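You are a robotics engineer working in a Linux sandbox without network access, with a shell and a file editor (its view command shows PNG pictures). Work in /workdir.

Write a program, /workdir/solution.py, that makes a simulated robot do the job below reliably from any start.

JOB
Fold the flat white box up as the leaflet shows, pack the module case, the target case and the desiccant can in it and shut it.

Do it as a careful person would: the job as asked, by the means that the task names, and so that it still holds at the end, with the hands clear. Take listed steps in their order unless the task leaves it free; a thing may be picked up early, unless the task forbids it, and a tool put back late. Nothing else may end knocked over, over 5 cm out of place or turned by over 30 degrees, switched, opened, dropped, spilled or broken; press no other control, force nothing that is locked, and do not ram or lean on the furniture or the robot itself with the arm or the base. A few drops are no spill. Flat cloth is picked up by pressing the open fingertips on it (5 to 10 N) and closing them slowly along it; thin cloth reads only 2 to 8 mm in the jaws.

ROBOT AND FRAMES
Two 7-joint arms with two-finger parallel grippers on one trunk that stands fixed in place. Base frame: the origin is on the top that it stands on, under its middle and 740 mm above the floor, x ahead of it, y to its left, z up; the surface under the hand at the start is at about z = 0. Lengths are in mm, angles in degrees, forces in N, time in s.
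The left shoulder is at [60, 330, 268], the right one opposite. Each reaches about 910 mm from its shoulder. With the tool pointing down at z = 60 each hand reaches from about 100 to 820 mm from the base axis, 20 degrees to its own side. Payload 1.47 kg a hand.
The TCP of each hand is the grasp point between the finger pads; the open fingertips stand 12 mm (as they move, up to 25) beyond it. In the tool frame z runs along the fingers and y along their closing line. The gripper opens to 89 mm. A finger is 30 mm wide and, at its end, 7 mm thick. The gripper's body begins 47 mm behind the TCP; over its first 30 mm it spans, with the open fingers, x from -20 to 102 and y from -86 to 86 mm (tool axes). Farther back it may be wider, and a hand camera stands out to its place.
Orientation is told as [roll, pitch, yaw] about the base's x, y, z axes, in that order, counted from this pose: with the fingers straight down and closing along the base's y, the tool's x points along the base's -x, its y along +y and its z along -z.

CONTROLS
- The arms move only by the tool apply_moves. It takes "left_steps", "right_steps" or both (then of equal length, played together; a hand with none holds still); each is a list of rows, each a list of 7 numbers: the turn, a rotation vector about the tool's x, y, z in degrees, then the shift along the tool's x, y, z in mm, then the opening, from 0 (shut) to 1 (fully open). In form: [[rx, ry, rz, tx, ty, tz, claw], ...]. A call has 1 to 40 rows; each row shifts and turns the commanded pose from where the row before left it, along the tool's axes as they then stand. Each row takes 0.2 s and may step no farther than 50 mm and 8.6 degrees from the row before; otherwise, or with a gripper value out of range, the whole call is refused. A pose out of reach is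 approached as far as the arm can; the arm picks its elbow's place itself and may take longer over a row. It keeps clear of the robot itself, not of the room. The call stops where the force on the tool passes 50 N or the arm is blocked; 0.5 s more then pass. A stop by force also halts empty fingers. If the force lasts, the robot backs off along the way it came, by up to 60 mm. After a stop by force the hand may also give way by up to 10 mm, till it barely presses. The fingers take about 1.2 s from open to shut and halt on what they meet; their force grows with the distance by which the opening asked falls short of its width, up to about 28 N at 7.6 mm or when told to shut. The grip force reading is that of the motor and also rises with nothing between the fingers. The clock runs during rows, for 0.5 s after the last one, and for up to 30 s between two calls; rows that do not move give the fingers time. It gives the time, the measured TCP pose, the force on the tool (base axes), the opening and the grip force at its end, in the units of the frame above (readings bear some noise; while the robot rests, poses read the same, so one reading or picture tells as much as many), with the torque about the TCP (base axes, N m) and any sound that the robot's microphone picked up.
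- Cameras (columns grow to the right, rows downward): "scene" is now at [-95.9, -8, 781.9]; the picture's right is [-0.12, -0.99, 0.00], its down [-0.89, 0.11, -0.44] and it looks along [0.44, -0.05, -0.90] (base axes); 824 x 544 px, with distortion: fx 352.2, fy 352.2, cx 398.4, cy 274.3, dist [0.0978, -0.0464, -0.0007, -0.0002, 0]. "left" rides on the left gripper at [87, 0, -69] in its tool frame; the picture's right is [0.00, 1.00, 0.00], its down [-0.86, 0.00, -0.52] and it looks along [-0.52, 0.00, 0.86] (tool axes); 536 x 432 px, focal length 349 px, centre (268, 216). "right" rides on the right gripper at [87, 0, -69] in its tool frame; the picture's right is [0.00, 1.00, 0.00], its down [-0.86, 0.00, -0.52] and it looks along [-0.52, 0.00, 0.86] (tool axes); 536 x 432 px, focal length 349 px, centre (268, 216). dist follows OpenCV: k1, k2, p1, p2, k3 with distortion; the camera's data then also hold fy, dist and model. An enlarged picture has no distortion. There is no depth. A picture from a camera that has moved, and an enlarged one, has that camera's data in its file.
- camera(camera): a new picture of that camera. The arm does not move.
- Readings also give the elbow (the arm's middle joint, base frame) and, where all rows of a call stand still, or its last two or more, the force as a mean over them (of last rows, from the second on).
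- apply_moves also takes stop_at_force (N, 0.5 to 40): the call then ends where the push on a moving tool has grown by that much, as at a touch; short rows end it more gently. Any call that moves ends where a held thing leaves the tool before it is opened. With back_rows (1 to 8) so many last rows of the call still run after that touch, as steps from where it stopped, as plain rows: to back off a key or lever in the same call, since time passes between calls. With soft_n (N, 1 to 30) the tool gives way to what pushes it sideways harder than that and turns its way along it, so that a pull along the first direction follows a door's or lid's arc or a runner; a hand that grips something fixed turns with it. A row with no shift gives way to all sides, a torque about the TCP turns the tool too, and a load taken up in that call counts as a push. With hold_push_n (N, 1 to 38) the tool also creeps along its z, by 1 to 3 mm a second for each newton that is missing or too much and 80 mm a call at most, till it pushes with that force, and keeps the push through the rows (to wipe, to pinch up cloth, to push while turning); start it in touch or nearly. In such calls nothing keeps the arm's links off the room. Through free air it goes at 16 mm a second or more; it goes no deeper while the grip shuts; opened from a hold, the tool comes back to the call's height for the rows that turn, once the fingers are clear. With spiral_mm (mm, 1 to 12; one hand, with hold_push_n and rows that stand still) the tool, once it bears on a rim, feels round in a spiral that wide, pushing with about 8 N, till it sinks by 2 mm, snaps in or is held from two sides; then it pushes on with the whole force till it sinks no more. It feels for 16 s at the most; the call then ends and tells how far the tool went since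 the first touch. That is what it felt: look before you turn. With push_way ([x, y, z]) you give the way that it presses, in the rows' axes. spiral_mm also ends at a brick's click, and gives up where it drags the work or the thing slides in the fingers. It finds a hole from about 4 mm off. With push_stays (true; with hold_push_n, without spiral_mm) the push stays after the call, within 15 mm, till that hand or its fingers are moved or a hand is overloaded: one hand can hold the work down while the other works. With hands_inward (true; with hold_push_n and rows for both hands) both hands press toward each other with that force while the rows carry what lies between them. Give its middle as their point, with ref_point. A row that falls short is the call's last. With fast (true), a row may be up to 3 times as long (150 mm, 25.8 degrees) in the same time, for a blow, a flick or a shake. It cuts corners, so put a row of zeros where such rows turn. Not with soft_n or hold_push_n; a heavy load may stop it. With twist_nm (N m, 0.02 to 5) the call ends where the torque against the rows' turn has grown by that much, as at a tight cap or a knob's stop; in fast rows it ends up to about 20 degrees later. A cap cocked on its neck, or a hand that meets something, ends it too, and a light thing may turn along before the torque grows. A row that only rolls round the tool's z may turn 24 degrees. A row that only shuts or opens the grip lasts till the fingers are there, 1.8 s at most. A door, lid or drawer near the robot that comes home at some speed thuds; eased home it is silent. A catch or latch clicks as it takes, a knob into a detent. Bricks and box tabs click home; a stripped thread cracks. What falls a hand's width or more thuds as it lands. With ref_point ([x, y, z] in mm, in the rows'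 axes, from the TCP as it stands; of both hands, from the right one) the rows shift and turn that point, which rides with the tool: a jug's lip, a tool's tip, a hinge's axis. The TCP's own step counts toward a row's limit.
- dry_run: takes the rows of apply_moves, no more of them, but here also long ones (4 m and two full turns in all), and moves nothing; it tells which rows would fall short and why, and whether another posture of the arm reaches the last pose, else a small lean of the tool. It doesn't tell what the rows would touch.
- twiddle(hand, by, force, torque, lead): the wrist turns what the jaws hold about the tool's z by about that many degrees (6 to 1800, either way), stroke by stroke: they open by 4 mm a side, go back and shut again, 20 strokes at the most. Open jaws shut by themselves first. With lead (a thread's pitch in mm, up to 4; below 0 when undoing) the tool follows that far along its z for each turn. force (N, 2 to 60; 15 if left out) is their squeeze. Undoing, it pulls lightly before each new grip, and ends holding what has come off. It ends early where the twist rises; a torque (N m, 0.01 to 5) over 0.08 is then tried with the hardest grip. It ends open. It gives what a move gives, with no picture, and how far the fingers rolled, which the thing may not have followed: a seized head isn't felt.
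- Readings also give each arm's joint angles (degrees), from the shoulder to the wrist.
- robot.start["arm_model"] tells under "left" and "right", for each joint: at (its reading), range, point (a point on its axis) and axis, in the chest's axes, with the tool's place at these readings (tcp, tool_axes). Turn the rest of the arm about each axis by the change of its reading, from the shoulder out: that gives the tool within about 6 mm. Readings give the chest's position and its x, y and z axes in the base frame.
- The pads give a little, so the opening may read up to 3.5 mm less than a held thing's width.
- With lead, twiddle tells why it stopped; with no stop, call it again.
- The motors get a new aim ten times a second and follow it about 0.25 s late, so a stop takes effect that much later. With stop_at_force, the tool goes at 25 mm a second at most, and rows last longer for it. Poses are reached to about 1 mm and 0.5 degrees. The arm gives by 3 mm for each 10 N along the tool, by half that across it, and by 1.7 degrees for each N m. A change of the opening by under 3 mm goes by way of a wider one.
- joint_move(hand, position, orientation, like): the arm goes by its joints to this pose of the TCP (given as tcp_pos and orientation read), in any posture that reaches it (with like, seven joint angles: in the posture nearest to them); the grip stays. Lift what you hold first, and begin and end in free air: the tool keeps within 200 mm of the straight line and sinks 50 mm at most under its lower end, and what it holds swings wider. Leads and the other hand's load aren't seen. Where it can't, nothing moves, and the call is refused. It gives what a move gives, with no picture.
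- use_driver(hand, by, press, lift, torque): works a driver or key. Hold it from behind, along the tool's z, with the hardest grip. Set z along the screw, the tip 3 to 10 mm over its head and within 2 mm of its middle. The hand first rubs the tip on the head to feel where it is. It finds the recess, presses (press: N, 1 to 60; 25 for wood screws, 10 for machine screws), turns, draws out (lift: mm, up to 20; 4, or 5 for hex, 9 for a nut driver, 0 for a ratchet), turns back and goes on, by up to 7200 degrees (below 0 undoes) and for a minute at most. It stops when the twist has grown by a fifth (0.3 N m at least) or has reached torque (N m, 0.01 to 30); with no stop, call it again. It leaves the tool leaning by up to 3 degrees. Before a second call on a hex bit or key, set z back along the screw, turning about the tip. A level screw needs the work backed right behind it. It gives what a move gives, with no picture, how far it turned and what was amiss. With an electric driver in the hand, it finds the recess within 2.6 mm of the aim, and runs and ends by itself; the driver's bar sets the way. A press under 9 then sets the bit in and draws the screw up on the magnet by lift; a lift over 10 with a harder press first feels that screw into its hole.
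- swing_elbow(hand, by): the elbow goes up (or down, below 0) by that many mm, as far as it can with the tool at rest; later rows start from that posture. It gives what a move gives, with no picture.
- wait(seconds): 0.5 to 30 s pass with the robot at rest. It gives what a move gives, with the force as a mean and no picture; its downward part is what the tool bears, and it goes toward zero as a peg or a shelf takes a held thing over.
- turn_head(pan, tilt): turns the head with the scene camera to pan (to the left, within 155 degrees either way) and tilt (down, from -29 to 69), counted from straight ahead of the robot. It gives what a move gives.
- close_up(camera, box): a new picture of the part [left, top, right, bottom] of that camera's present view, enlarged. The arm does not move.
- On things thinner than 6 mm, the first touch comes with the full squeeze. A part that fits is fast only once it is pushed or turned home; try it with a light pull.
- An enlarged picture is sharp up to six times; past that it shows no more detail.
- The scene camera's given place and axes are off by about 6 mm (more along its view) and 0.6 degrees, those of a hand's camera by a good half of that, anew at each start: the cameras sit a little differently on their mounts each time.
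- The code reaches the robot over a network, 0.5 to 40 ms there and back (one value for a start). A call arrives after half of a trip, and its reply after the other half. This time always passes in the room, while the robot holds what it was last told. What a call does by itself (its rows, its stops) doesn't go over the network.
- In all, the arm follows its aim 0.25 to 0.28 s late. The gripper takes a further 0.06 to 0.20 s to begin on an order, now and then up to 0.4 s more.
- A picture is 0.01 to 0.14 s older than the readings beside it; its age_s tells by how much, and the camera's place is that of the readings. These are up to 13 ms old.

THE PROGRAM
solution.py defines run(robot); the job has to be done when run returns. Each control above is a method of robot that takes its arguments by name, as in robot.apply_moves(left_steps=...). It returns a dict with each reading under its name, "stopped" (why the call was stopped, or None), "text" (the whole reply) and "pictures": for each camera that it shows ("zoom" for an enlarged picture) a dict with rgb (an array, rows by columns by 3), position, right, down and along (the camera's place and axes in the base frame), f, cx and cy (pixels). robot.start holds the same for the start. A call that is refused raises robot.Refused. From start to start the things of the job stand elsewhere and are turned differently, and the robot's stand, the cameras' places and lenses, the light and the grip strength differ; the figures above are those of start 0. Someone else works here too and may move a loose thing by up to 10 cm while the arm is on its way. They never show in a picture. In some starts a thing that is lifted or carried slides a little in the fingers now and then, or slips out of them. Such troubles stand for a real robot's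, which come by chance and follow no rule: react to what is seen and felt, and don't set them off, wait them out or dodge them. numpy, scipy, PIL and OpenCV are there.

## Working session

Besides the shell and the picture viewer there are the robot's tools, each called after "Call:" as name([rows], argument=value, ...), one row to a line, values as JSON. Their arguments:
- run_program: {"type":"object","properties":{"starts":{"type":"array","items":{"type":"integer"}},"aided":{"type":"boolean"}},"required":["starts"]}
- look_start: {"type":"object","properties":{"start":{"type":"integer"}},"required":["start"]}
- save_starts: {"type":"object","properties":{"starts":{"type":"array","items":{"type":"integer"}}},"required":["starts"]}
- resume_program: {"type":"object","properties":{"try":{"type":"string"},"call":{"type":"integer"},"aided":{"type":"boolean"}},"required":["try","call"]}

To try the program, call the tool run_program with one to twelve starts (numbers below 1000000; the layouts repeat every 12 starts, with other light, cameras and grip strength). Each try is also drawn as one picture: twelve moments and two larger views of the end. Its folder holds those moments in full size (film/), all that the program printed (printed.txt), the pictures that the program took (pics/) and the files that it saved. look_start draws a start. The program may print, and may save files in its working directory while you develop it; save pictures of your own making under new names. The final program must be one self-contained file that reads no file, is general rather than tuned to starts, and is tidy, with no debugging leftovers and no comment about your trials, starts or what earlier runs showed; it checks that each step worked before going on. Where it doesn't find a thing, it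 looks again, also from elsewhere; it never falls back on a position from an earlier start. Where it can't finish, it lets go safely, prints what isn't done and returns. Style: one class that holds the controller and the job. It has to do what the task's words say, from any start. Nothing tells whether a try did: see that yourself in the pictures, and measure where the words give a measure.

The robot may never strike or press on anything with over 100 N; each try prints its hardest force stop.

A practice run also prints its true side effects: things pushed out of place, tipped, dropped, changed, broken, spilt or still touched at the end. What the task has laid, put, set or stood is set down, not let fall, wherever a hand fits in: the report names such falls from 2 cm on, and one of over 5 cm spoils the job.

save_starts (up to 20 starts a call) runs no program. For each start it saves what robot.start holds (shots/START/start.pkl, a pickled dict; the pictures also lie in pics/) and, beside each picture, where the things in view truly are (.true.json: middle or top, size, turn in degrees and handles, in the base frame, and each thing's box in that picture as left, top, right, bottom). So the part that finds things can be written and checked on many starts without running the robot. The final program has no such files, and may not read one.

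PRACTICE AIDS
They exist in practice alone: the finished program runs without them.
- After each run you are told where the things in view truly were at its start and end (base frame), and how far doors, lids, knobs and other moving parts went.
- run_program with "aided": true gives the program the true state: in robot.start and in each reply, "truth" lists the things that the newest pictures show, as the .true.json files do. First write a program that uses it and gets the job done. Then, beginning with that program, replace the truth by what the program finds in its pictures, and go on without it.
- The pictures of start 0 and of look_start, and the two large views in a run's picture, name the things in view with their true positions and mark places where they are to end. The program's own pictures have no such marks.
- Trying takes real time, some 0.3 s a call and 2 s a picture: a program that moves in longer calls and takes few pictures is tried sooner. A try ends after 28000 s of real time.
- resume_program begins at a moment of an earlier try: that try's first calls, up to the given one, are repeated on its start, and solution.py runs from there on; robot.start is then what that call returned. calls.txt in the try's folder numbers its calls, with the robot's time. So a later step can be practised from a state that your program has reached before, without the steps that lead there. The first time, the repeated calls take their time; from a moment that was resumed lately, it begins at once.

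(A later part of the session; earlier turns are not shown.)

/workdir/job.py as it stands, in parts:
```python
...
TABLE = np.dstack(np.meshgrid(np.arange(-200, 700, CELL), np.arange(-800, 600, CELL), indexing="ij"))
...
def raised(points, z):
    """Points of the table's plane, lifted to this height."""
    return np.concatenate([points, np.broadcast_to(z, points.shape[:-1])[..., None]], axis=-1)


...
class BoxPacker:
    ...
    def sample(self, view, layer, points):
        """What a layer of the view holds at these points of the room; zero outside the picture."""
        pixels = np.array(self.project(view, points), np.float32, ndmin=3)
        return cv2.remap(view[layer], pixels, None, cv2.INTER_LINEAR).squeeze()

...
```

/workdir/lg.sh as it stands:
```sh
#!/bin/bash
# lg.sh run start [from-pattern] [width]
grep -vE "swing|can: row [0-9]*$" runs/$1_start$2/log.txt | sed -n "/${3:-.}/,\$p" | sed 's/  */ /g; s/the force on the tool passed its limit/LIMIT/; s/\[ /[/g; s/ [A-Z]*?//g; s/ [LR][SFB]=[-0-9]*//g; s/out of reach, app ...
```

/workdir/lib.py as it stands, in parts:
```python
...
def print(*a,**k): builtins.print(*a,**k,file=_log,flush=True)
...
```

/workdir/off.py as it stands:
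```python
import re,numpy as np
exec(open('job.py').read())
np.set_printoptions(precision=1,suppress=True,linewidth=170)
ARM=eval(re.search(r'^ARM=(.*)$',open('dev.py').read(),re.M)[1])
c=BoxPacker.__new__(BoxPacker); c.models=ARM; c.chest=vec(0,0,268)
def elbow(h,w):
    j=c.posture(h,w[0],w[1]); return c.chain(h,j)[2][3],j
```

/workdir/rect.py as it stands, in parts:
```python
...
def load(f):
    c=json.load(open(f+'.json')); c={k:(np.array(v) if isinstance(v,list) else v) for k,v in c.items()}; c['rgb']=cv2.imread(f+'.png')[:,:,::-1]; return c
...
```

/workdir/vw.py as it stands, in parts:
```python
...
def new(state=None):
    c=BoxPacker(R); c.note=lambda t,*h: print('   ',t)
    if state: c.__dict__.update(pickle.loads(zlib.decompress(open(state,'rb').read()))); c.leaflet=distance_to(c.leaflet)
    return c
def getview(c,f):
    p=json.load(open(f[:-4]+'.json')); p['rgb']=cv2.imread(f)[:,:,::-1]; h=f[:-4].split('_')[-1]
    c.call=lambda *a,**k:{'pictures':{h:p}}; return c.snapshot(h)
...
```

```bash
cd /workdir && ./lg.sh 060 24 "STEP pack" 170; echo; ./lg.sh 060 26 "STEP shut" 170
```

```text
[677 1112s] STEP pack () | FW=89 WT=84 IW=95 BW=42 [242, -67, 2] -1.0 0
[684 1119s] pinched the front wall r at[-0.1 -78.3 7.3] F[-0.6 0.5 0.2] w9.3 | FW=89 WT=85 IW=96 [242, -68, 2] -1.0 0
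[685 1121s] slid r at[0. -78.7 6.8] F[0.9 -2. 2.1] w9.3 | FW=90 WT=85 IW=96 FL=58 [254, 0, 2] 0.0 0
[691 1128s] located [255.3 0.2 0.1] 0.98 | WT=85 IW=94 BW=41 LW=103 RW=102 FL=58 [254, 0, 2] 0.0 0
[691 1128s] approach module case [517.7 -288. 141.6] [25. 180. 0.] | WT=85 IW=94 BW=41 LW=103 RW=102 FL=58 [254, 0, 2] 0.0 0
[691 1128s] approach module case [517.7 -288. 141.6] [25. 180. 0.] | WT=85 IW=94 BW=41 LW=103 RW=102 FL=58 [254, 0, 2] 0.0 0
[699 1142s] pinched the module case r at[261.5 -288.1 5.6] F[0.2 -0. 0.8] w51.8 | BW=41 LW=103 RW=102 FL=58 [254, 0, 2] 0.0 0
[718 1167s] set r at[-38.1 4.6 8.5] F[-0.2 0.9 -0.2] w51.8 | FW=89 WT=85 IW=94 BW=41 FL=58 [254, 0, 2] 0.0 0
[726 1176s] located [255.5 0.1 0. ] 0.83 | WT=85 IW=94 BW=41 LW=103 RW=102 FL=58 [254, 0, 2] 0.0 0
[726 1176s] module case at [-37.5 4.3] 90 | WT=85 IW=94 BW=41 LW=103 RW=102 FL=58 [254, 0, 2] 0.0 0
[726 1176s] approach target case [329.2 -383.2 11.1] [25. 180. 0.] | WT=85 IW=94 BW=41 LW=103 RW=102 FL=58 [254, 0, 2] 0.0 0
[726 1176s] approach target case [329.2 -383.2 11.1] [25. 180. 0.] | WT=85 IW=94 BW=41 LW=103 RW=102 FL=58 [254, 0, 2] 0.0 0
[734 1188s] pinched the target case r at[73.1 -383.8 6.5] F[0.8 -0.8 0.2] w47.9 | FW=89 BW=41 LW=103 RW=102 FL=58 [254, 0, 2] 0.0 0
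[748 1204s] set r at[38.3 -19.1 18. ] F[-0.1 -0.4 1. ] w47.9 | FW=89 WT=85 IW=94 BW=41 FL=58 [254, 0, 2] 0.0 0
[756 1212s] located [255.6 -0.1 -0.1] 0.97 | WT=85 IW=94 BW=41 LW=103 RW=102 FL=58 [254, 0, 2] 0.0 0
[756 1212s] module case at [-37.3 4.3] 90 | WT=85 IW=94 BW=41 LW=103 RW=102 FL=58 [254, 0, 2] 0.0 0
[756 1212s] target case at [38.7 -20.5] 90 | WT=85 IW=94 BW=41 LW=103 RW=102 FL=58 [254, 0, 2] 0.0 0
[756 1212s] approach desiccant can [309.5 -312.7 177.3] [25. 345. 0.] | WT=85 IW=94 BW=41 LW=103 RW=102 FL=58 [254, 0, 2] 0.0 0
[756 1212s] approach desiccant can [309.5 -312.7 177.3] [25. 345. 0.] | WT=85 IW=94 BW=41 LW=103 RW=102 FL=58 [254, 0, 2] 0.0 0
[763 1223s] pinched the desiccant can r at[53.1 -313. 5.3] F[0.4 0.9 0.4] w28.3 | FW=89 WT=85 IW=94 BW=41 LW=103 RW=102 FL=58 [254, 0, 2] 0.0 0
[778 1241s] set r at[35.2 45.9 8.4] F[0.2 1.1 -0.8] w28.3 | FW=89 WT=85 IW=94 BW=41 RW=102 FL=58 [254, 0, 2] 0.0 0
[786 1250s] located [255.4 -0. 0.1] 0.93 | WT=85 IW=94 BW=41 LW=103 RW=102 FL=58 [254, 0, 2] 0.0 0
[786 1250s] module case at [-37.8 4.3] 90 | WT=85 IW=94 BW=41 LW=103 RW=102 FL=58 [254, 0, 2] 0.0 0
[786 1250s] target case at [38.4 -20.5] 90 | WT=85 IW=94 BW=41 LW=103 RW=102 FL=58 [254, 0, 2] 0.0 0
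[786 1250s] desiccant can at [36.4 46.3] 153 | WT=85 IW=94 BW=41 LW=103 RW=102 FL=58 [254, 0, 2] 0.0 0
[786 1250s] STEP shut () | WT=85 IW=94 BW=41 LW=103 RW=102 FL=58 [254, 0, 2] 0.0 0
[796 1260s] pinched the front wall r at[1.4 -78.5 6.9] F[-0.3 -0.3 0.2] w9.1 | FW=89 WT=86 IW=95 FL=58 [254, 0, 2] 0.0 0
[797 1261s] slid r at[-0. -78.9 7.6] F[-0.5 0.1 0.3] w9.1 | FW=89 WT=86 IW=95 FL=58 [252, 0, 2] 0.0 0
[801 1271s] upright l at[44.5 102.1 171.7] F[0.7 0.7 0.3] w0.1 | FW=89 WT=86 IW=95 BW=83 LID=6 RW=102 FL=58 [252, 0, 2] 0.0 0
[802 1275s] broken l at[44.4 26.7 154.1] F[0.1 1.9 0.9] w0.1 | FW=89 WT=86 IW=95 BW=91 LID=28 LW=103 RW=102 FL=58 [252, 0, 2] 0.0 0
[812 1288s] stop r at[14.8 -97.8 14.5] F[-0.4 -0.2 -0.2] w0.0 | FW=89 WT=86 IW=93 BW=91 LID=28 LW=103 RW=102 FL=58 [252, 0, 2] 0.0 0
[813 1290s] over l at[31.6 8.3 142.4] F[-0.3 0.5 0.6] w0.1 | FW=89 WT=86 IW=93 BW=91 LID=37 LW=103 RW=102 FL=58 [252, 0, 2] 0.0 0
[814 1291s] over l at[25.3 -4.3 131.4] F[0.3 0.2 1.2] w0.1 | FW=89 WT=86 IW=93 BW=91 LID=44 LW=103 RW=102 FL=58 [252, 0, 2] 0.0 0
[815 1292s] over l at[18.2 -14.1 119.6] F[0.4 1.2 0.7] w0.1 | FW=89 WT=86 IW=93 BW=91 LID=51 LW=103 RW=102 FL=58 [252, 0, 2] 0.0 0
[817 1297s] backed l at[0.5 43.2 45.7] F[-0.4 3.1 4.1] w88.6 | FW=89 WT=86 IW=93 BW=91 LID=72 RW=102 FL=58 [252, -1, 2] 0.0 0
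[819 1302s] guide r at[13.9 -91.4 45.1] F[1.8 -3.2 -0.1] w0.0 l at[0.6 42.9 47.1] F[-1.7 4.5 6.8] w88.1 | FW=89 WT=86 IW=93 BW=91 LID=71 LW=103 RW=102 FL=83 [252, -1, 2] 
[820 1303s] guide r at[14.1 -80.1 45.6] F[-0.1 -4.3 -0.5] w0.0 l at[0.6 42.7 46.7] F[-2. 4.1 5.8] w88.1 | FW=89 WT=86 IW=93 BW=91 LID=71 RW=102 FL=107 [252, -1, 2] 0.0 0
[821 1304s] tuck r at[14.1 -80.1 45.7] F[0.5 -3.8 -0.2] w0.0 l at[0.5 41.9 46.9] F[-4.5 8.4 14.4] w88.1 | FW=89 WT=86 IW=93 BW=91 LID=72 RW=102 FL=108 [252, -1, 2] 0.0 0
[822 1305s] tuck r at[14.1 -80.3 45.6] F[0.7 -3.4 -0.5] w0.0 l at[0.6 41.8 47.5] F[-1.9 10. 16.3] w88.1 | FW=89 WT=86 IW=93 BW=91 LID=72 RW=102 FL=108 [252, -1, 2] 0.0 0
[823 1306s] tuck r at[14.1 -80.4 45.6] F[0.6 -3.6 -0.1] w0.0 l at[0.8 41.3 47.6] F[-4.5 12.5 21.8] w87.9 | FW=89 WT=86 IW=93 BW=91 LID=72 RW=102 FL=108 [252, -1, 1] 0.0 0
[824 1307s] off r at[14.6 -82.6 46.6] F[1.4 -1.8 -0.5] w0.0 l at[0.8 41.2 47.4] F[-4.7 11.5 21.4] w87.9 | FW=89 WT=86 IW=93 BW=91 LID=72 LW=103 RW=102 FL=104 [253, -1, 1]
[825 1308s] off r at[14.4 -86.2 46.9] F[0.4 -1.4 0.3] w0.0 l at[0.9 41.1 47.4] F[-3.6 12.1 21.2] w87.9 | FW=89 WT=86 IW=93 BW=91 LID=72 LW=103 RW=102 FL=98 [253, -1, 1] 0
[826 1310s] off r at[14.8 -100. 47.4] F[-0.3 -0.4 0.1] w0.0 l at[1. 40.8 47.4] F[-4.1 10.4 20.9] w87.9 | FW=89 WT=86 IW=93 BW=91 LID=72 LW=103 RW=102 FL=67 [253, -1, 1] 0
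[828 1313s] second r at[14.6 -69. 52. ] F[1.4 -36.7 7.5] w0.0 l at[1.4 48.6 46.3] F[-3.7 27.1 26.7] w87.9 | FW=89 WT=86 IW=93 BW=85 LID=79 LW=102 RW=100 FL=119 [253, 3, 1
[830 1316s] down r at[15.1 -58.5 45. ] F[1.7 -10.8 3.6] w0.0 | FW=89 WT=86 IW=93 BW=86 LID=79 RW=100 FL=106 [252, 27, 16] 1.0 10
[843 1337s] located [253.6 25.4 0.6] 0.92 | WT=86 IW=93 BW=52 LID=46 LW=102 RW=100 FL=68 [252, 26, 2] 1.0 0
[847 1341s] shut True True | FW=89 WT=86 IW=93 BW=52 LID=46 RW=100 FL=68 [252, 26, 2] 1.0 0
END 851

[968 1530s] STEP shut () | WT=85 IW=94 BW=41 LW=102 RW=103 FL=57 [254, 0, 2] 0.0 0
[978 1540s] pinched the front wall r at[-0.3 -78.6 7.5] F[0.1 0.8 -0.1] w9.3 | FW=89 WT=86 IW=95 FL=57 [254, 0, 2] 0.0 0
[979 1540s] slid r at[-0.3 -78.2 7.6] F[0.5 -1. 3. ] w9.3 | FW=90 WT=86 IW=95 FL=57 [254, 0, 2] 0.0 0
 <982> ELBOW [-83.2, 443.8, 506.4]
[985 1553s] upright l at[45.3 103.6 171.2] F[-0.3 0.7 -0.1] w0.0 | FW=90 WT=86 IW=95 BW=83 LID=6 LW=102 RW=103 FL=57 [255, 0, 2] 0.0 0
[986 1556s] broken l at[46. 29.5 154.2] F[0. 0.3 0.9] w0.0 | FW=90 WT=86 IW=95 BW=91 LID=26 LW=102 RW=103 FL=57 [255, 0, 2] 0.0 0
[996 1568s] stop r at[14.3 -98.2 15.2] F[0.2 -0.1 -0.3] w0.1 | FW=89 WT=86 IW=93 BW=91 LID=26 LW=102 RW=102 FL=57 [255, 0, 2] 0.0 0
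[997 1570s] over l at[33. 8.5 143. ] F[1. 0.8 0.6] w0.0 | FW=89 WT=86 IW=93 BW=91 LID=36 LW=102 RW=102 FL=57 [255, 0, 2] 0.0 0
[998 1571s] over l at[25.4 -2.7 132.1] F[0.3 1.4 1.3] w0.0 | FW=89 WT=86 IW=93 BW=91 LID=44 LW=102 RW=102 FL=57 [255, 0, 2] 0.0 0
[999 1572s] over l at[18.6 -13.7 120.8] F[-0.4 1.2 0.4] w0.0 | FW=89 WT=86 IW=93 BW=91 LID=50 LW=102 RW=102 FL=57 [255, 0, 2] 0.0 0
[1001 1577s] backed l at[0.7 42.6 45.1] F[0.2 -0.1 1.4] w88.7 | FW=89 WT=86 IW=93 BW=91 LID=77 RW=102 FL=57 [255, -1, 2] 0.0 0
[1003 1582s] guide r at[14.8 -90.7 46. ] F[0.2 -3.6 0.7] w0.1 l at[0.8 43. 47.5] F[-0.4 2.2 4.2] w90.4 | FW=89 WT=86 IW=93 BW=85 LID=80 LW=102 RW=102 FL=83 [255, -1, 2] 0
[1004 1583s] guide r at[14.8 -79.7 46.9] F[-0.2 -3.2 -0.2] w0.1 l at[0.8 43.1 47.2] F[0.6 1.6 3. ] w90.4 | FW=89 WT=86 IW=93 BW=85 LID=81 LW=102 RW=102 FL=105 [255, -1, 2
[1005 1584s] tuck r at[14.5 -80. 46.5] F[0.4 -4.3 1. ] w0.1 l at[0.9 42.3 45. ] F[-1. 1.9 5.7] w90.4 | FW=89 WT=86 IW=93 BW=86 LID=83 LW=102 RW=102 FL=107 [255, 0, 2] 0.0
[1006 1585s] tuck r at[14.6 -80.6 45.9] F[-0.3 -5.4 0.2] w0.1 l at[0.9 41.8 43.8] F[-2.4 3.5 6.2] w90.7 | FW=89 WT=86 IW=93 BW=86 LID=85 LW=102 RW=102 FL=108 [255, 0, 2] 
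[1007 1586s] tuck r at[14.2 -81.3 45.1] F[0.3 -5.9 0.2] w0.1 l at[0.9 41.6 43.1] F[-1.9 3.2 6.7] w90.2 | FW=89 WT=86 IW=93 BW=86 LID=86 LW=102 RW=102 FL=108 [255, 0, 2] 0
[1008 1587s] off r at[14.5 -84.4 46.2] F[-1.3 -4.2 -0.1] w0.1 l at[1.1 41.8 42.5] F[-1.4 2.5 5.2] w90.2 | FW=89 WT=86 IW=93 BW=86 LID=86 LW=102 RW=102 FL=95 [255, 0, 2] 0
 <1009> stopped in row 2 (left hand): the held thing left the tool; the commanded pose is now the measured one
[1010 1589s] off r at[14.7 -87.2 46.7] F[0. 0.5 0.5] w0.1 l at[1.1 42.1 40.3] F[0.4 1.1 1.9] w88.7 | FW=89 WT=86 IW=93 BW=86 LID=88 LW=102 RW=102 FL=89 [255, 0, 2] 0.0 0
[1011 1591s] off r at[15.1 -101.1 47.2] F[0.2 0.3 0. ] w0.1 l at[1.1 42.1 40.3] F[-0.4 1. 0.8] w88.7 | FW=89 WT=86 IW=93 BW=86 LID=88 LW=102 RW=102 FL=89 [255, 0, 2] 0.0 
[1013 1594s] second r at[15.1 -56.1 54.3] F[-0.5 0. 0.8] w0.1 l at[1. 41.9 39.7] F[-0.4 0. 0.4] w88.5 | FW=89 WT=86 IW=93 BW=86 LID=90 LW=102 RW=102 FL=88 [255, 0, 2] 0.0
[1015 1598s] down r at[15. -56.3 45.1] F[0.4 -0.1 1.9] w0.1 | FW=89 WT=86 IW=93 BW=87 LID=93 RW=102 FL=86 [255, 0, 2] 0.0 0
[1028 1618s] located [255.3 -0.8 -0.2] 0.99 | FW=89 WT=86 IW=93 BW=87 LID=93 RW=102 FL=86 [255, 0, 2] 0.0 0
[1032 1622s] shut True True | FW=89 WT=86 IW=93 BW=87 LID=93 RW=102 FL=86 [255, 0, 2] 0.0 0
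END 1036
```

```bash
cd /workdir && ls runs/060_start24/ runs/060_start24/film; ls runs/060_start24/pics | tail -12; cat vw.py mont.py; tail -30 runs/060_start24/printed.txt | cut -c1-300
```

```text
runs/060_start24/:
calls.txt
film
film.png
log.txt
pics
printed.txt
solution.py
state_0.z
state_242.z
state_274.z
state_309.z
state_347.z
state_359.z
state_407.z
state_421.z
state_53.z
state_535.z
state_642.z
state_677.z
state_786.z
state_851.z

runs/060_start24/film:
00_0s.png
01_47s.png
02_82s.png
03_131s.png
04_213s.png
05_328s.png
06_455s.png
07_628s.png
08_774s.png
09_960s.png
10_1123s.png
11_1346s.png
838_right.json
838_right.png
849_right.json
849_right.png
855_left.json
855_left.png
856_right.json
856_right.png
907_right.json
907_right.png
911_right.json
911_right.png
from off import *
from see0 import truth,dif
import glob,json,pickle,zlib
class R: start={'arm_model':ARM,'chest position':[0,0,268],**{h+k:v for h in HANDS for k,v in (('_tcp_pos',[0,0,0]),('_orientation',[0,0,0]),('_width',89))}}
def new(state=None):
    c=BoxPacker(R); c.note=lambda t,*h: print('   ',t)
    if state: c.__dict__.update(pickle.loads(zlib.decompress(open(state,'rb').read()))); c.leaflet=distance_to(c.leaflet)
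    return c
def getview(c,f):
    p=json.load(open(f[:-4]+'.json')); p['rgb']=cv2.imread(f)[:,:,::-1]; h=f[:-4].split('_')[-1]
    c.call=lambda *a,**k:{'pictures':{h:p}}; return c.snapshot(h)
def pics(d):
    fs=[f for f in sorted(glob.glob(d+'/pics/*.png')) if '/000_' not in f]
    return dict(zip([int(l.split()[0]) for l in open(d+'/calls.txt') if 'camera' in l or 'close_up' in l],fs))
import sys,cv2,numpy as np,glob,os
# usage: mont.py out cols scale files...
os.path.exists(sys.argv[1]) and os.remove(sys.argv[1])
out=sys.argv[1];cols=int(sys.argv[2]);sc=float(sys.argv[3]);fs=sys.argv[4:]
ims=[]
for f in fs:
    im=cv2.imread(f); im=cv2.resize(im,None,fx=sc,fy=sc,interpolation=cv2.INTER_AREA)
    cv2.putText(im,os.path.basename(f)[:-4],(3,14),0,0.5,(0,255,255),1); ims.append(im)
H=max(i.shape[0] for i in ims);W=max(i.shape[1] for i in ims)
rows=(len(ims)+cols-1)//cols
g=np.zeros((rows*H,cols*W,3),np.uint8)
for k,im in enumerate(ims): g[k//cols*H:k//cols*H+im.shape[0],k%cols*W:k%cols*W+im.shape[1]]=im
cv2.imwrite(out,g)
The box is folded, packed and shut.
```

```bash
cd /workdir && python3 mont.py m.png 2 1 runs/060_start24/pics/{849_right,907_right,911_right}.png $(ls runs/060_start26/pics/*right.png | sort -t/ -k4 -n | tail -1); ./lg.sh 060 34 "STEP pack" 150 | grep -v approach
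```

```text
[575 965s] STEP pack () | FW=89 WT=84 IW=95 BW=42 FL=57 [262, -68, 2] 0.0 0
[582 972s] pinched the front wall r at[0.3 -78.6 7.2] F[-0.4 -0.9 1. ] w8.9 | FW=89 WT=86 IW=95 BW=41 [262, -68, 2] 1.0 0
[583 974s] slid r at[-0.8 -79.1 7.6] F[-0.2 -0.5 0.4] w8.9 | FW=90 WT=86 IW=95 FL=57 [254, -1, 2] 1.0 0
[589 980s] located [254. -1. 0.4] 0.80 | FW=89 WT=86 IW=93 BW=41 LW=100 RW=100 FL=57 [254, -1, 2] 1.0 0
[589 980s] target case at [64.4 -228.2] 53 | FW=89 WT=86 IW=93 BW=41 LW=100 RW=100 FL=57 [254, -1, 2] 1.0 0
[599 995s] pinched the module case r at[162.4 -355.4 5.3] F[0.5 -0.1 1.1] w51.8 | FW=89 WT=86 IW=93 BW=41 LW=100 RW=100 FL=57 [254, -1, 2] 1.0 0
[617 1017s] set r at[-37.5 5. 8.4] F[0.6 -0.2 -0.3] w51.8 | FW=89 WT=86 IW=93 BW=41 LW=100 FL=57 [254, -1, 2] 1.0 0
[626 1027s] located [254. -0.5 0.5] 0.77 | FW=89 WT=86 IW=93 BW=41 LW=100 RW=100 FL=57 [254, -1, 2] 1.0 0
[626 1027s] module case at [-38.3 4.2] 90 | FW=89 WT=86 IW=93 BW=41 LW=100 RW=100 FL=57 [254, -1, 2] 1.0 0
[626 1027s] target case at [64.3 -228.3] 53 | FW=89 WT=86 IW=93 BW=41 LW=100 RW=100 FL=57 [254, -1, 2] 1.0 0
[633 1038s] pinched the target case r at[63.2 -231.9 4.9] F[-0.2 0.2 0.9] w48.2 | FW=89 WT=86 IW=93 BW=41 LW=100 RW=100 FL=57 [254, -1, 2] 1.0 0
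[647 1056s] set r at[36.3 -18.6 7.6] F[0.4 0.4 -0.3] w48.2 | FW=89 WT=86 IW=93 BW=41 FL=57 [254, -1, 2] 1.0 0
[655 1065s] located [253.8 -0.6 0.5] 0.73 | FW=89 WT=86 IW=93 BW=41 LW=100 RW=100 FL=57 [254, -1, 2] 1.0 0
[655 1065s] module case at [-38.4 4.2] 90 | FW=89 WT=86 IW=93 BW=41 LW=100 RW=100 FL=57 [254, -1, 2] 1.0 0
[655 1065s] target case at [35.4 -20.5] 90 | FW=89 WT=86 IW=93 BW=41 LW=100 RW=100 FL=57 [254, -1, 2] 1.0 0
[664 1079s] pinched the desiccant can r at[145.1 -207.9 6.1] F[0.2 -0. 0.8] w28.2 | FW=89 WT=86 IW=93 BW=41 LW=100 RW=100 FL=57 [254, -1, 2] 1.0 0
[683 1104s] set r at[37. 45.8 9.6] F[0.2 -0.3 0.2] w28.2 | FW=89 WT=86 IW=93 BW=41 RW=100 FL=57 [254, -1, 2] 1.0 0
[691 1113s] located [253.9 -1. 0.5] 0.77 | FW=89 WT=86 IW=93 BW=41 LW=100 RW=100 FL=57 [254, -1, 2] 1.0 0
[691 1113s] module case at [-37.9 4.2] 90 | FW=89 WT=86 IW=93 BW=41 LW=100 RW=100 FL=57 [254, -1, 2] 1.0 0
[691 1113s] target case at [35.2 -20.6] 90 | FW=89 WT=86 IW=93 BW=41 LW=100 RW=100 FL=57 [254, -1, 2] 1.0 0
[691 1113s] desiccant can at [36.4 48.3] 133 | FW=89 WT=86 IW=93 BW=41 LW=100 RW=100 FL=57 [254, -1, 2] 1.0 0
[691 1113s] STEP shut () | FW=89 WT=86 IW=93 BW=41 LW=100 RW=100 FL=57 [254, -1, 2] 1.0 0
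[701 1123s] pinched the front wall r at[1.1 -77.1 7. ] F[0.6 -0.3 -0.2] w9.6 | FW=89 WT=86 IW=95 FL=57 [254, 0, 2] 1.0 0
[702 1124s] slid r at[1. -77.4 7. ] F[-0.6 -0.5 0.8] w9.3 | FW=89 WT=86 IW=95 FL=57 [255, 1, 2] 0.0 0
 <704> ELBOW [-94.1, 419.0, 508.5]
[706 1134s] upright l at[44. 103.7 172. ] F[-0.2 0.8 0.2] w0.0 | FW=89 WT=86 IW=95 BW=82 LID=6 RW=100 FL=57 [255, 1, 2] 0.0 0
[707 1137s] broken l at[44.5 27.9 155.3] F[-0.3 1.6 0.8] w0.0 | FW=90 WT=86 IW=95 BW=89 LID=27 LW=100 RW=100 FL=57 [255, 1, 2] 0.0 0
[717 1150s] stop r at[15.8 -97.7 14.3] F[-0.3 -0.2 1.1] w0.1 | FW=89 WT=86 IW=93 BW=89 LID=27 LW=100 RW=100 FL=57 [255, 1, 2] 0.0 0
[718 1151s] over l at[30.3 8.8 143.2] F[0.7 0.2 1. ] w0.0 | FW=89 WT=86 IW=93 BW=89 LID=36 LW=100 RW=100 FL=57 [255, 0, 2] 0.0 0
[719 1152s] over l at[23.4 -3.1 132.9] F[0.6 1.8 0.1] w0.0 | FW=89 WT=86 IW=93 BW=89 LID=44 LW=100 RW=100 FL=57 [255, 0, 2] 0.0 0
[720 1154s] over l at[17. -13.8 121.4] F[0.5 0. 0.7] w0.0 | FW=89 WT=86 IW=93 BW=89 LID=51 LW=100 RW=100 FL=57 [255, 0, 2] 0.0 0
[722 1159s] backed l at[-0.7 44. 46.6] F[-0.5 2.7 2.3] w88.9 | FW=89 WT=86 IW=93 BW=91 LID=72 LW=100 FL=57 [255, 0, 2] -1.0 0
[724 1163s] guide r at[14.4 -91.3 45. ] F[0.1 -3. -0.3] w0.1 l at[-0.6 43.5 48.1] F[-0.4 3.6 7.6] w88.6 | FW=89 WT=86 IW=93 BW=89 LID=72 LW=100 RW=100
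[725 1164s] guide r at[14.4 -81.1 44.8] F[0.3 -2.9 1.2] w0.1 l at[-0.5 43.4 48. ] F[-1.2 2.6 7.6] w88.6 | FW=89 WT=86 IW=93 BW=89 LID=72 LW=100 FL=102
[726 1166s] tuck r at[14.4 -80.7 45.2] F[-0.1 -3.8 0.2] w0.1 l at[-0.5 41.9 48.2] F[-3.8 6.6 12.1] w88.6 | FW=89 WT=86 IW=93 BW=91 LID=72 LW=100 FL=10
[727 1167s] tuck r at[14.4 -80.8 45.1] F[0. -3.2 -0.1] w0.1 l at[-0.5 41.9 48.1] F[-5.6 8. 16.7] w88.2 | FW=89 WT=86 IW=93 BW=91 LID=72 LW=100 FL=105 
[728 1168s] tuck r at[14.4 -80.9 45.1] F[0.9 -4.5 -0.1] w0.1 l at[-0.6 41.3 48.6] F[-3.5 10.8 19. ] w88.2 | FW=89 WT=86 IW=93 BW=91 LID=72 LW=100 FL=1
[729 1169s] off r at[15.7 -83.8 45.8] F[-1. -1.6 0.2] w0.1 l at[-0.6 41.1 48.5] F[-6.9 9.1 22.7] w88.2 | FW=89 WT=86 IW=93 BW=91 LID=72 LW=100 RW=100 
[730 1170s] off r at[15.6 -87.2 47. ] F[-1.1 -1.4 1.3] w0.1 l at[-0.4 41. 48.4] F[-6.2 9.8 22.8] w88.2 | FW=89 WT=86 IW=93 BW=91 LID=72 LW=100 RW=100 
[731 1171s] off r at[15.1 -100.2 46.1] F[0.5 -0.3 -0.8] w0.1 l at[-0.2 40.8 48.4] F[-5.8 8.6 22.6] w88.2 | FW=89 WT=86 IW=93 BW=91 LID=72 LW=100 RW=10
[733 1175s] second r at[15. -69. 51.7] F[1.9 -36.1 6.8] w0.1 l at[0.6 47.8 47.7] F[-3.3 24.3 26.7] w88.2 | FW=89 WT=86 IW=93 BW=85 LID=79 LW=100 RW=10
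[735 1178s] down r at[15.5 -58.4 43.9] F[0.4 -7.1 3.3] w0.1 | FW=89 WT=86 IW=93 BW=86 LID=78 LW=100 FL=106 [255, 27, 16] 1.0 10
[748 1199s] located [255.1 24.6 0.7] 0.73 | FW=89 WT=86 IW=93 BW=52 LID=46 LW=100 RW=100 FL=67 [255, 24, 2] 1.0 0
[752 1203s] shut True True | FW=89 WT=86 IW=93 BW=52 LID=46 LW=100 RW=100 FL=67 [255, 24, 2] 1.0 0
END 756
```

View /workdir/m.png

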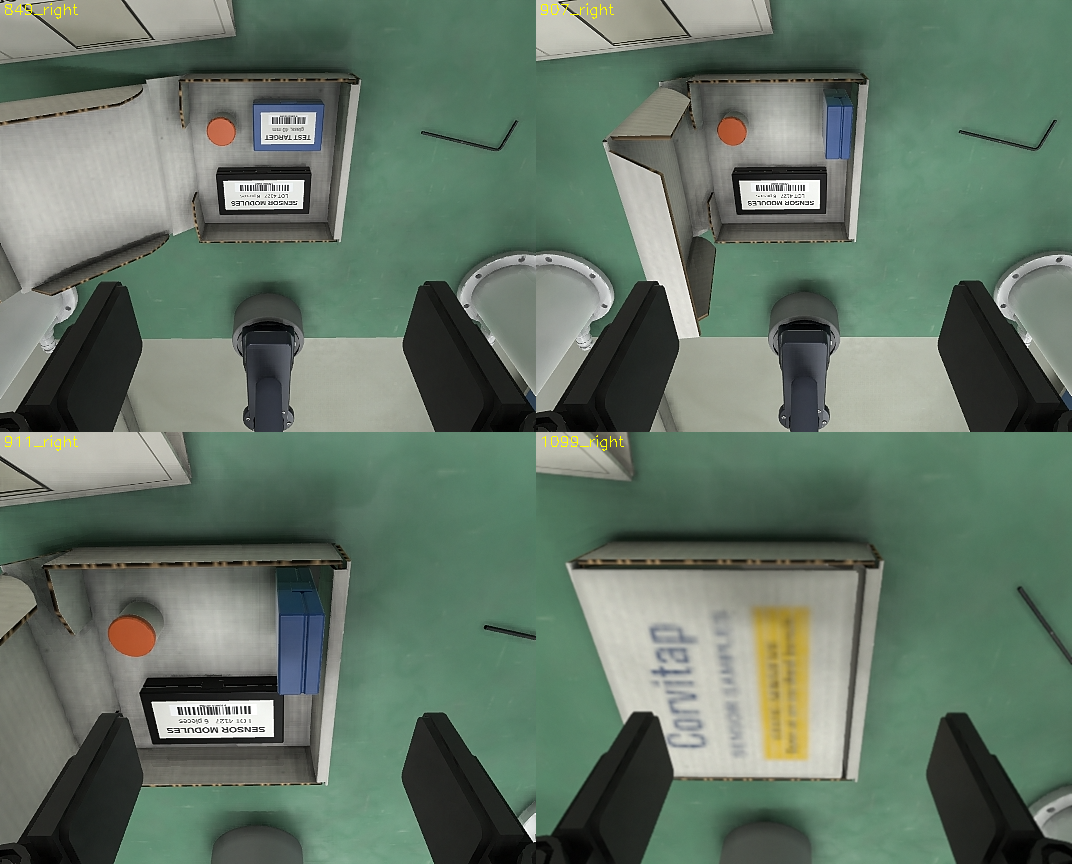

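```bash
cd /workdir && for s in 30 29 33; do echo == $s; ./lg.sh 060 $s "STEP pack" 150 | sed 's/|.*//' | uniq | head -32; done
```

```text
== 30
[630 1024s] STEP pack () 
[637 1030s] pinched the front wall r at[-2. -77.8 8.6] F[-1. -0.5 -0.5] w9.6 
[638 1033s] slid r at[-1.4 -77.3 8.5] F[0.1 -0.5 0.6] w9.1 
[644 1039s] located [256.7 1.3 -0.2] 0.70 
[644 1039s] approach module case [563.3 -503.8 98.4] [25. 180. 0.] 
[654 1053s] pinched the module case r at[307.6 -504.5 7.3] F[-0.1 -0.5 0.8] w52.7 
[675 1079s] set r at[-40. 5. 12.6] F[-0.2 0.6 1.2] w52.3 
[685 1090s] located [254.5 2. 0.1] 0.70 
[685 1090s] approach module case [218.7 6.4 89.8] [25. 180. 0.] 
[697 1104s] approach module case [220.9 59.6 87.2] [25. 180. 0.] 
[709 1117s] approach module case [220.6 55.2 87.1] [25. 180. 0.] 
[721 1130s] approach module case [220.2 55.4 86.7] [25. 180. 0.] 
[733 1143s] TROUBLE the module case could not be taken l at[64.9 327.7 168.9] F[0.5 0.4 0.3] w88.9 r at[-4.5 54. 288. ] F[0.5 0.2 -0.4] w88.8 
[747 1161s] located [254. 1.8 0.1] 0.73 
[751 1164s] located [255. 2.1 0.1] 0.64 
[751 1164s] approach module case [221.2 55.6 87.3] [25. 180. 0.] 
[763 1177s] approach module case [221. 54.9 87.4] [25. 180. 0.] 
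[775 1190s] approach module case [220.8 55.3 87.4] [25. 180. 0.] 
[787 1202s] approach module case [221. 55.6 87.4] [25. 180. 0.] 
[799 1215s] TROUBLE the module case could not be taken l at[65.7 327.8 168. ] F[0.6 1.2 0. ] w88.9 r at[-4.1 53. 288.2] F[0.2 0.1 -0.2] w88.7 
[813 1233s] located [254.7 1.9 0.1] 0.73 
[817 1236s] located [254.6 2.1 0.1] 0.70 
[817 1236s] approach module case [220.9 55.4 87.4] [25. 180. 0.] 
[829 1249s] approach module case [221.1 55.3 87.4] [25. 180. 0.] 
[841 1262s] approach module case [220.6 55.5 87. ] [25. 180. 0.] 
[853 1275s] approach module case [221. 55.5 87.3] [25. 180. 0.] 
[865 1289s] TROUBLE the module case could not be taken l at[65.9 327.1 166.8] F[-0.2 0.1 0.2] w88.9 r at[-4.3 52.6 288.1] F[0.9 -0.7 0. ] w88.8 
END 873
== 29
[806 1299s] STEP pack () 
[813 1306s] pinched the front wall r at[-1. -79.2 7.2] F[-0.2 -0.3 0.8] w8.9 
[814 1309s] slid r at[-1.2 -78.3 7.7] F[-0.3 0.1 -0.3] w8.9 
[822 1316s] located [255.1 -1.4 0. ] 0.80 
[822 1316s] approach module case [413. -609.4 126.4] [15.5 0. 0. ] 
[831 1331s] pinched the module case r at[158.4 -607.5 6.1] F[0.2 0.1 3.6] w51.7 
[847 1352s] set r at[-38.9 3.4 8.9] F[0.2 0.3 0.6] w51.7 
[855 1361s] located [255.4 -1. 0.1] 0.79 
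[855 1361s] module case at [-38.7 3. ] 90 
[855 1361s] approach target case [366.1 -454.6 126.1] [25. 180. 0.] 
[864 1376s] pinched the target case r at[108.8 -452.7 5.9] F[-0.9 -0.1 -0.5] w48.0 
[883 1402s] set r at[36.2 -19.6 9. ] F[0.4 -0.2 0.6] w48.0 
[891 1411s] located [255.2 -0.9 0.1] 0.79 
[891 1411s] module case at [-38.9 3. ] 90 
[891 1411s] target case at [36.5 -19.4] 90 
[891 1411s] approach desiccant can [249.6 -413.5 29.6] [24. 150. 10.] 
[900 1423s] approach desiccant can [250. -413.9 169.5] [24. 330. 10.] 
[908 1431s] approach desiccant can [249.8 -413.7 32.2] [24. 150. 10.] 
[916 1439s] approach desiccant can [249.4 -413.9 169.9] [24. 330. 10.] 
[924 1447s] TROUBLE the desiccant can could not be taken l at[65. 331. 169.] F[0.5 0.7 0.2] w88.4 r at[75.5 -432.6 288. ] F[0.4 0.9 0.1] w89.0 
[938 1464s] located [255.2 -1.3 0. ] 0.90 
[942 1467s] located [255. -1.4 0.1] 0.94 
[942 1467s] module case at [-38.7 3.1] 90 
[942 1467s] target case at [36.2 -19.5] 90 
[942 1467s] approach desiccant can [250. -414.1 168.4] [24. 330. 10.] 
[951 1480s] approach desiccant can [249.4 -413.9 169.8] [24. 330. 10.] 
[959 1488s] approach desiccant can [249.8 -413.4 169.6] [24. 330. 10.] 
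[967 1496s] approach desiccant can [250.2 -414.1 168.5] [24. 330. 10.] 
[975 1504s] TROUBLE the desiccant can could not be taken l at[64.6 330.4 166.9] F[-0.6 0.3 0. ] w88.4 r at[75.4 -431.3 287.5] F[-0.1 0.4 0. ] w88.7 
[988 1520s] located [255.2 -1.3 0.1] 0.93 
[992 1523s] located [255.1 -1.3 0.1] 0.93 
[992 1523s] module case at [-39. 3.] 90 
== 33
[633 1060s] STEP pack () 
[640 1066s] pinched the front wall r at[-0.1 -78. 7.8] F[-0.3 -0.3 -0.1] w9.0 
[641 1069s] slid r at[0.1 -78.7 7.7] F[0.2 0.3 0.1] w9.0 
[647 1075s] located [256.2 -1.6 -0.4] 0.83 
[647 1075s] approach module case [453.2 -344.9 175.3] [25. 0. 0.] 
[656 1088s] pinched the module case r at[198.4 -340.7 6.6] F[-0.7 0.1 0.1] w52.3 
[670 1106s] set r at[-38.7 5. 9.6] F[0.1 -0.4 -0.3] w52.3 
[678 1115s] located [256. -1.6 -0.4] 0.85 
[678 1115s] module case at [-37.3 3.9] 89 
[678 1115s] approach target case [250.9 -394.1 73.7] [14. 180. -30.] 
[688 1131s] pinched the target case r at[-3.2 -392.5 11.4] F[0.2 -0.4 1.1] w48.2 
[688 1131s] aside [344. -384.] 
[692 1138s] set r at[90.1 -382.9 11.8] F[-0.1 -1.5 0.5] w48.2 
[694 1140s] approach target case [344. -384. 81.6] [25. 180. 0.] 
[700 1148s] pinched the target case r at[91.3 -382. 5.9] F[0.5 0.1 -0.1] w47.9 
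[718 1171s] set r at[36.2 -19.3 9.1] F[1. 0.9 -0.3] w47.9 
[728 1181s] located [256. -1.6 -0.4] 0.99 
[728 1181s] module case at [-37.1 3.8] 90 
[728 1181s] target case at [37.3 -20.6] 90 
[728 1181s] approach desiccant can [586.4 -247.5 90.2] [25. 345. 0.] 
 <732> stopped in row 5 (right hand): LIMIT at 50 N 
[732 1188s] TROUBLE the right hand was held up: stopped in row 5 (right hand): the force on the tool passed it l at[61.5 332.4 168.2] F[-0.1 0.1 -0.1]
[745 1204s] located [256.3 -1.5 -0.4] 0.86 
[749 1207s] located [256.3 -1.5 -0.4] 0.94 
[749 1207s] module case at [-37.4 3.9] 89 
[749 1207s] target case at [37.4 -20.3] 90 
[749 1207s] approach desiccant can [586.4 -247.5 90.2] [25. 345. 0.] 
 <752> stopped in row 5 (right hand): LIMIT at 50 N 
[752 1213s] TROUBLE the right hand was held up: stopped in row 5 (right hand): the force on the tool passed it l at[60.8 332.2 167.2] F[0.8 0.5 0.4] w
[764 1229s] located [255.8 -1.5 -0.3] 0.94 
[767 1231s] located [256.2 -1.5 -0.4] 0.86 
[767 1231s] module case at [-37.4 3.9] 89 
```

```bash
cd /workdir && cat > pp.py <<'E'
import sys,glob
d=sys.argv[1]
fs=sorted([f for f in glob.glob(d+'/pics/*.png') if '/000_' not in f],key=lambda f:int(f.split('/')[-1].split('_')[0]))
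m=dict(zip([int(l.split()[0]) for l in open(d+'/calls.txt') if 'camera' in l or 'close_up' in l],fs))
for a in sys.argv[2:]:
    lo,hi=(map(int,a.split('-')) if '-' in a else (int(a),)*2)
    print(*[f for k,f in m.items() if lo<=k<=hi])
E
python3 pp.py runs/060_start30 650-697; python3 pp.py runs/060_start29 892-900; python3 pp.py runs/060_start33 1-30; python3 mont.py m.png 3 0.7 $(python3 pp.py runs/060_start30 655-697) $(python3 pp.py runs/060_start29 892-900) runs/060_start33/film/11*
```

```text
runs/060_start30/pics/709_right.png runs/060_start30/pics/731_left.png runs/060_start30/pics/732_right.png runs/060_start30/pics/744_right.png runs/060_start30/pics/750_right.png runs/060_start30/pics/756_right.png
runs/060_start29/pics/960_right.png runs/060_start29/pics/965_right.png
runs/060_start33/pics/009_right.png runs/060_start33/pics/015_right.png runs/060_start33/pics/019_right.png runs/060_start33/pics/025_right.png runs/060_start33/pics/032_right.png
```

View /workdir/m.png

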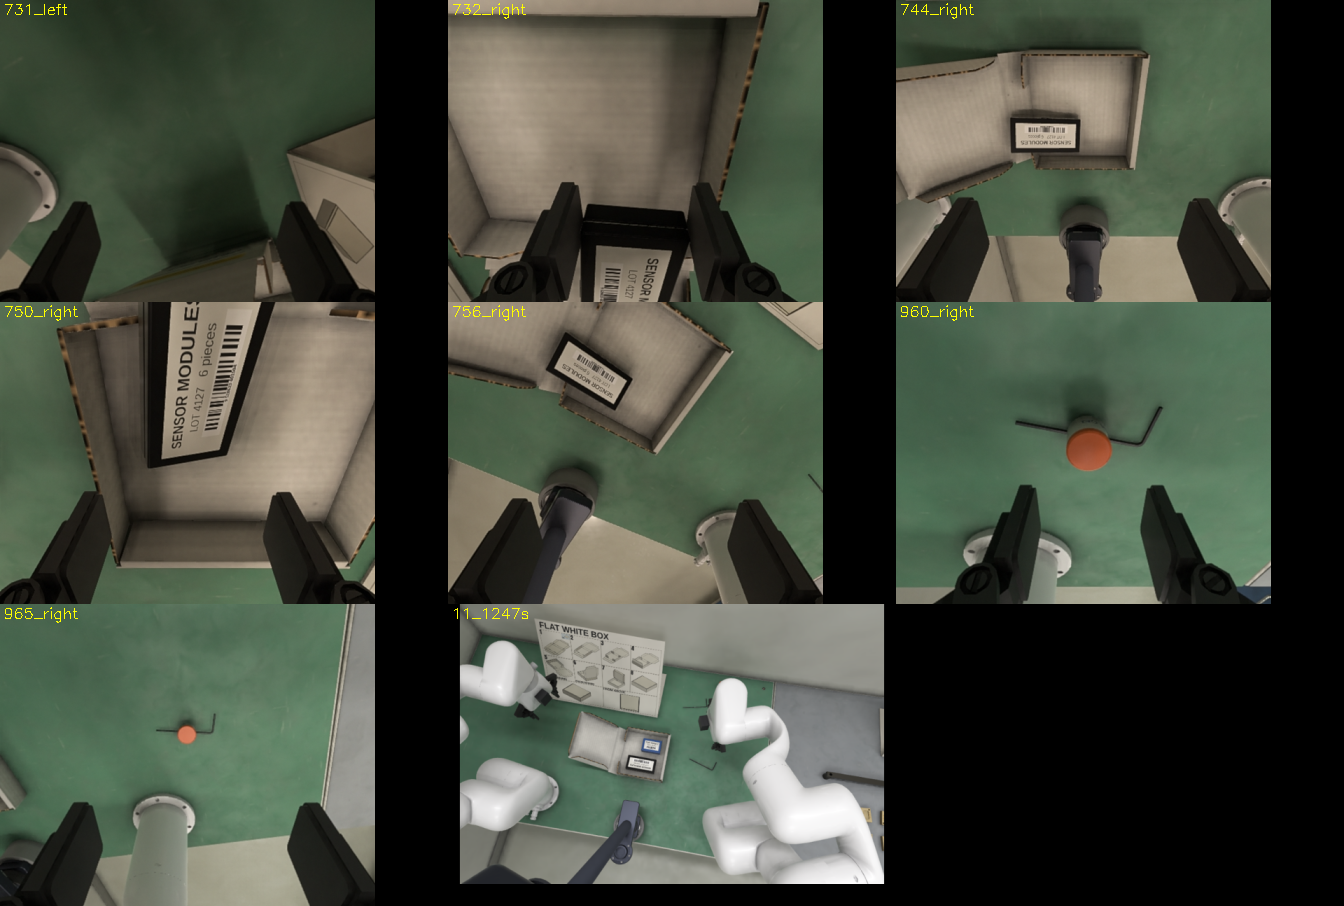

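```bash
cd /workdir && grep -n "732 1188" runs/060_start33/log.txt | cut -c1-330; sed -n '728,734p' runs/060_start33/calls.txt | cut -c1-250; python3 - <<'E'
import json,glob
for k in range(12):
    f=glob.glob(f'shots/{k}/pics/*scene.true.json')
    if not f: continue
    T=json.load(open(f[0])); T=T if isinstance(T,list) else T.get('things',T)
    print(k,[(t['name'][:7],[int(x) for x in t.get('centre',t.get('top',[0]))[:2]],int(t.get('yaw',0))) for t in T if not t['name'].startswith('flat white box ')])
E
python3 mont.py m.png 3 0.7 runs/060_start30/pics/709_right.png runs/060_start33/pics/{009,015}_right.png
```

```text
282:[732 1188s] TROUBLE the right hand was held up: stopped in row 5 (right hand): the force on the tool passed it l at[ 61.5 332.4 168.2] F[-0.1  0.1 -0.1] w88.6 r at[ 321.4 -234.3  105.4] F[-3.  -1.   1.1] w51.0 | RF=90 LB=85 RB=87 BW=42 LW=103 RW=100 FL=58 LS? RS? LF? FW? WT? IW? [254, 0, 2] 0.0 0
728 1181.1 s camera
729 1183.9 s apply_moves
730 1184.8 s swing_elbow
731 1186.4 s apply_moves
732 1188.1 s apply_moves
733 1189.5 s apply_moves
734 1190.6 s apply_moves
0 [('flat wh', [139, 170], -176), ('module ', [517, -288], -38), ('target ', [329, -383], -169), ('desicca', [308, -312], -43), ('leaflet', [448, 248], -84), ('hex key', [499, -152], -78)]
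1 [('flat wh', [175, -138], 37), ('module ', [255, -564], 169), ('target ', [280, -410], -169), ('leaflet', [503, -39], -87), ('test so', [100, -979], -95), ('test so', [182, -979], -84), ('test so', [100, -1045], -86)]
2 [('flat wh', [176, 149], -161), ('module ', [510, -83], 142), ('target ', [387, -248], 95), ('desicca', [256, -283], 160), ('leaflet', [491, 256], -95), ('hex key', [499, -152], -78), ('hex key', [291, -230], -135)]
3 [('flat wh', [214, -83], 35), ('module ', [507, -382], -86), ('target ', [227, -336], -117), ('desicca', [185, -421], -39), ('leaflet', [498, 105], -82), ('test so', [182, -879], -84), ('test so', [100, -879], -95), ('hex key', [482, -310], -97)]
4 [('flat wh', [159, 160], 18), ('module ', [597, -381], 93), ('target ', [460, -285], -125), ('desicca', [459, -373], 17), ('leaflet', [514, 74], -95), ('hex key', [478, -217], -100), ('hex key', [259, -312], -104)]
5 [('flat wh', [151, 62], 4), ('module ', [413, -608], -53), ('target ', [367, -454], -54), ('desicca', [248, -412], 45), ('leaflet', [507, 48], -96), ('hex key', [499, -352], -78), ('test so', [182, -979], -84), ('test so', [100, -979], -95), ('hex key', [259, -412], -104)]
6 [('flat wh', [132, 174], -7), ('module ', [563, -504], -82), ('target ', [432, -290], 116), ('desicca', [314, -497], -151), ('leaflet', [498, 17], -89), ('hex key', [259, -412], -104), ('hex key', [499, -352], -78)]
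7 [('flat wh', [215, 29], 167), ('module ', [398, -433], 74), ('target ', [289, -375], -14), ('desicca', [332, -224], -134), ('leaflet', [504, -22], -93), ('hex key', [499, -352], -78), ('hex key', [259, -412], -104)]
8 [('flat wh', [164, 176], 174), ('module ', [374, -217], -60), ('target ', [432, -399], 115), ('desicca', [530, -240], 120), ('leaflet', [498, 138], -86), ('hex key', [494, -199], -47), ('hex key', [259, -262], -104)]
9 [('flat wh', [177, 50], 47), ('module ', [452, -343], 175), ('target ', [250, -393], 74), ('desicca', [585, -246], 151), ('leaflet', [510, 189], -91), ('hex key', [499, -152], -78), ('hex key', [259, -212], -104)]
10 [('flat wh', [214, 250], 180), ('module ', [420, -355], -120), ('desicca', [362, 78], 161), ('leaflet', [505, 130], -93), ('hex key', [499, -152], -78)]
11 [('flat wh', [194, 20], 36), ('module ', [460, -548], 173), ('desicca', [473, -305], 104), ('leaflet', [495, -37], -83), ('hex key', [259, -412], -104), ('hex key', [499, -352], -78)]
```

View /workdir/m.png

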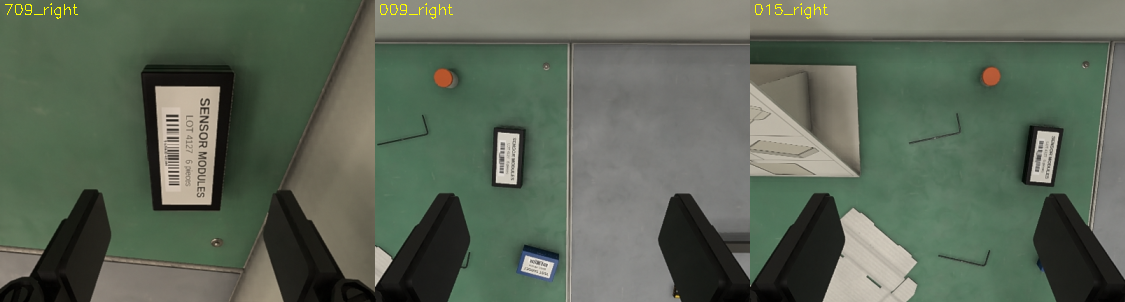

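```bash
cd /workdir && ls runs/060_start28/pics | head -8; python3 mont.py m.png 2 0.8 shots/4/pics/000_scene.png shots/9/pics/000_scene.png $(ls runs/060_start28/pics/0[01]*right.png | sed -n 2,3p); python3 - <<'E'
from vw import *
for r,st in (('060_start33','state_5'),('060_start28','state_5'),('060_start30','state_5')):
    s=sorted(glob.glob(f'runs/{r}/state_*.z'),key=lambda f:int(f.split('_')[-1][:-2]))[1]
    c=new(s)
    f=sorted(glob.glob(f'runs/{r}/pics/0[01]*right.png'))[1]
    v=getview(c,f); m=c.sample(v,'green',raised(TABLE,0))>0.05
    m=ndimage.binary_opening(m,iterations=2)
    print(r,TABLE[m].max(0),TABLE[m].min(0),c.things)
E
```

```text
000_left.json
000_left.png
000_right.json
000_right.png
000_scene.json
000_scene.png
009_right.json
009_right.png
060_start33 [644. -84.] [ 158. -446.] {'module case': array([ 453.22, -344.94,  175.28]), 'target case': array([ 250.87, -394.06,   73.69]), 'desiccant can': array([ 586.42, -247.5 ,   90.24])}
060_start28 [642. -72.] [ 154. -544.] {'module case': array([ 596.35, -381.62,   93.3 ]), 'target case': array([ 460.12, -285.4 ,   54.72]), 'desiccant can': array([ 459.16, -372.83,   90.06])}
060_start30 [642. -78.] [ 164. -644.] {'module case': array([ 563.27, -503.76,   98.41]), 'target case': array([ 433.04, -289.23,  116.22]), 'desiccant can': array([ 316.  , -495.98,   90.18])}
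```

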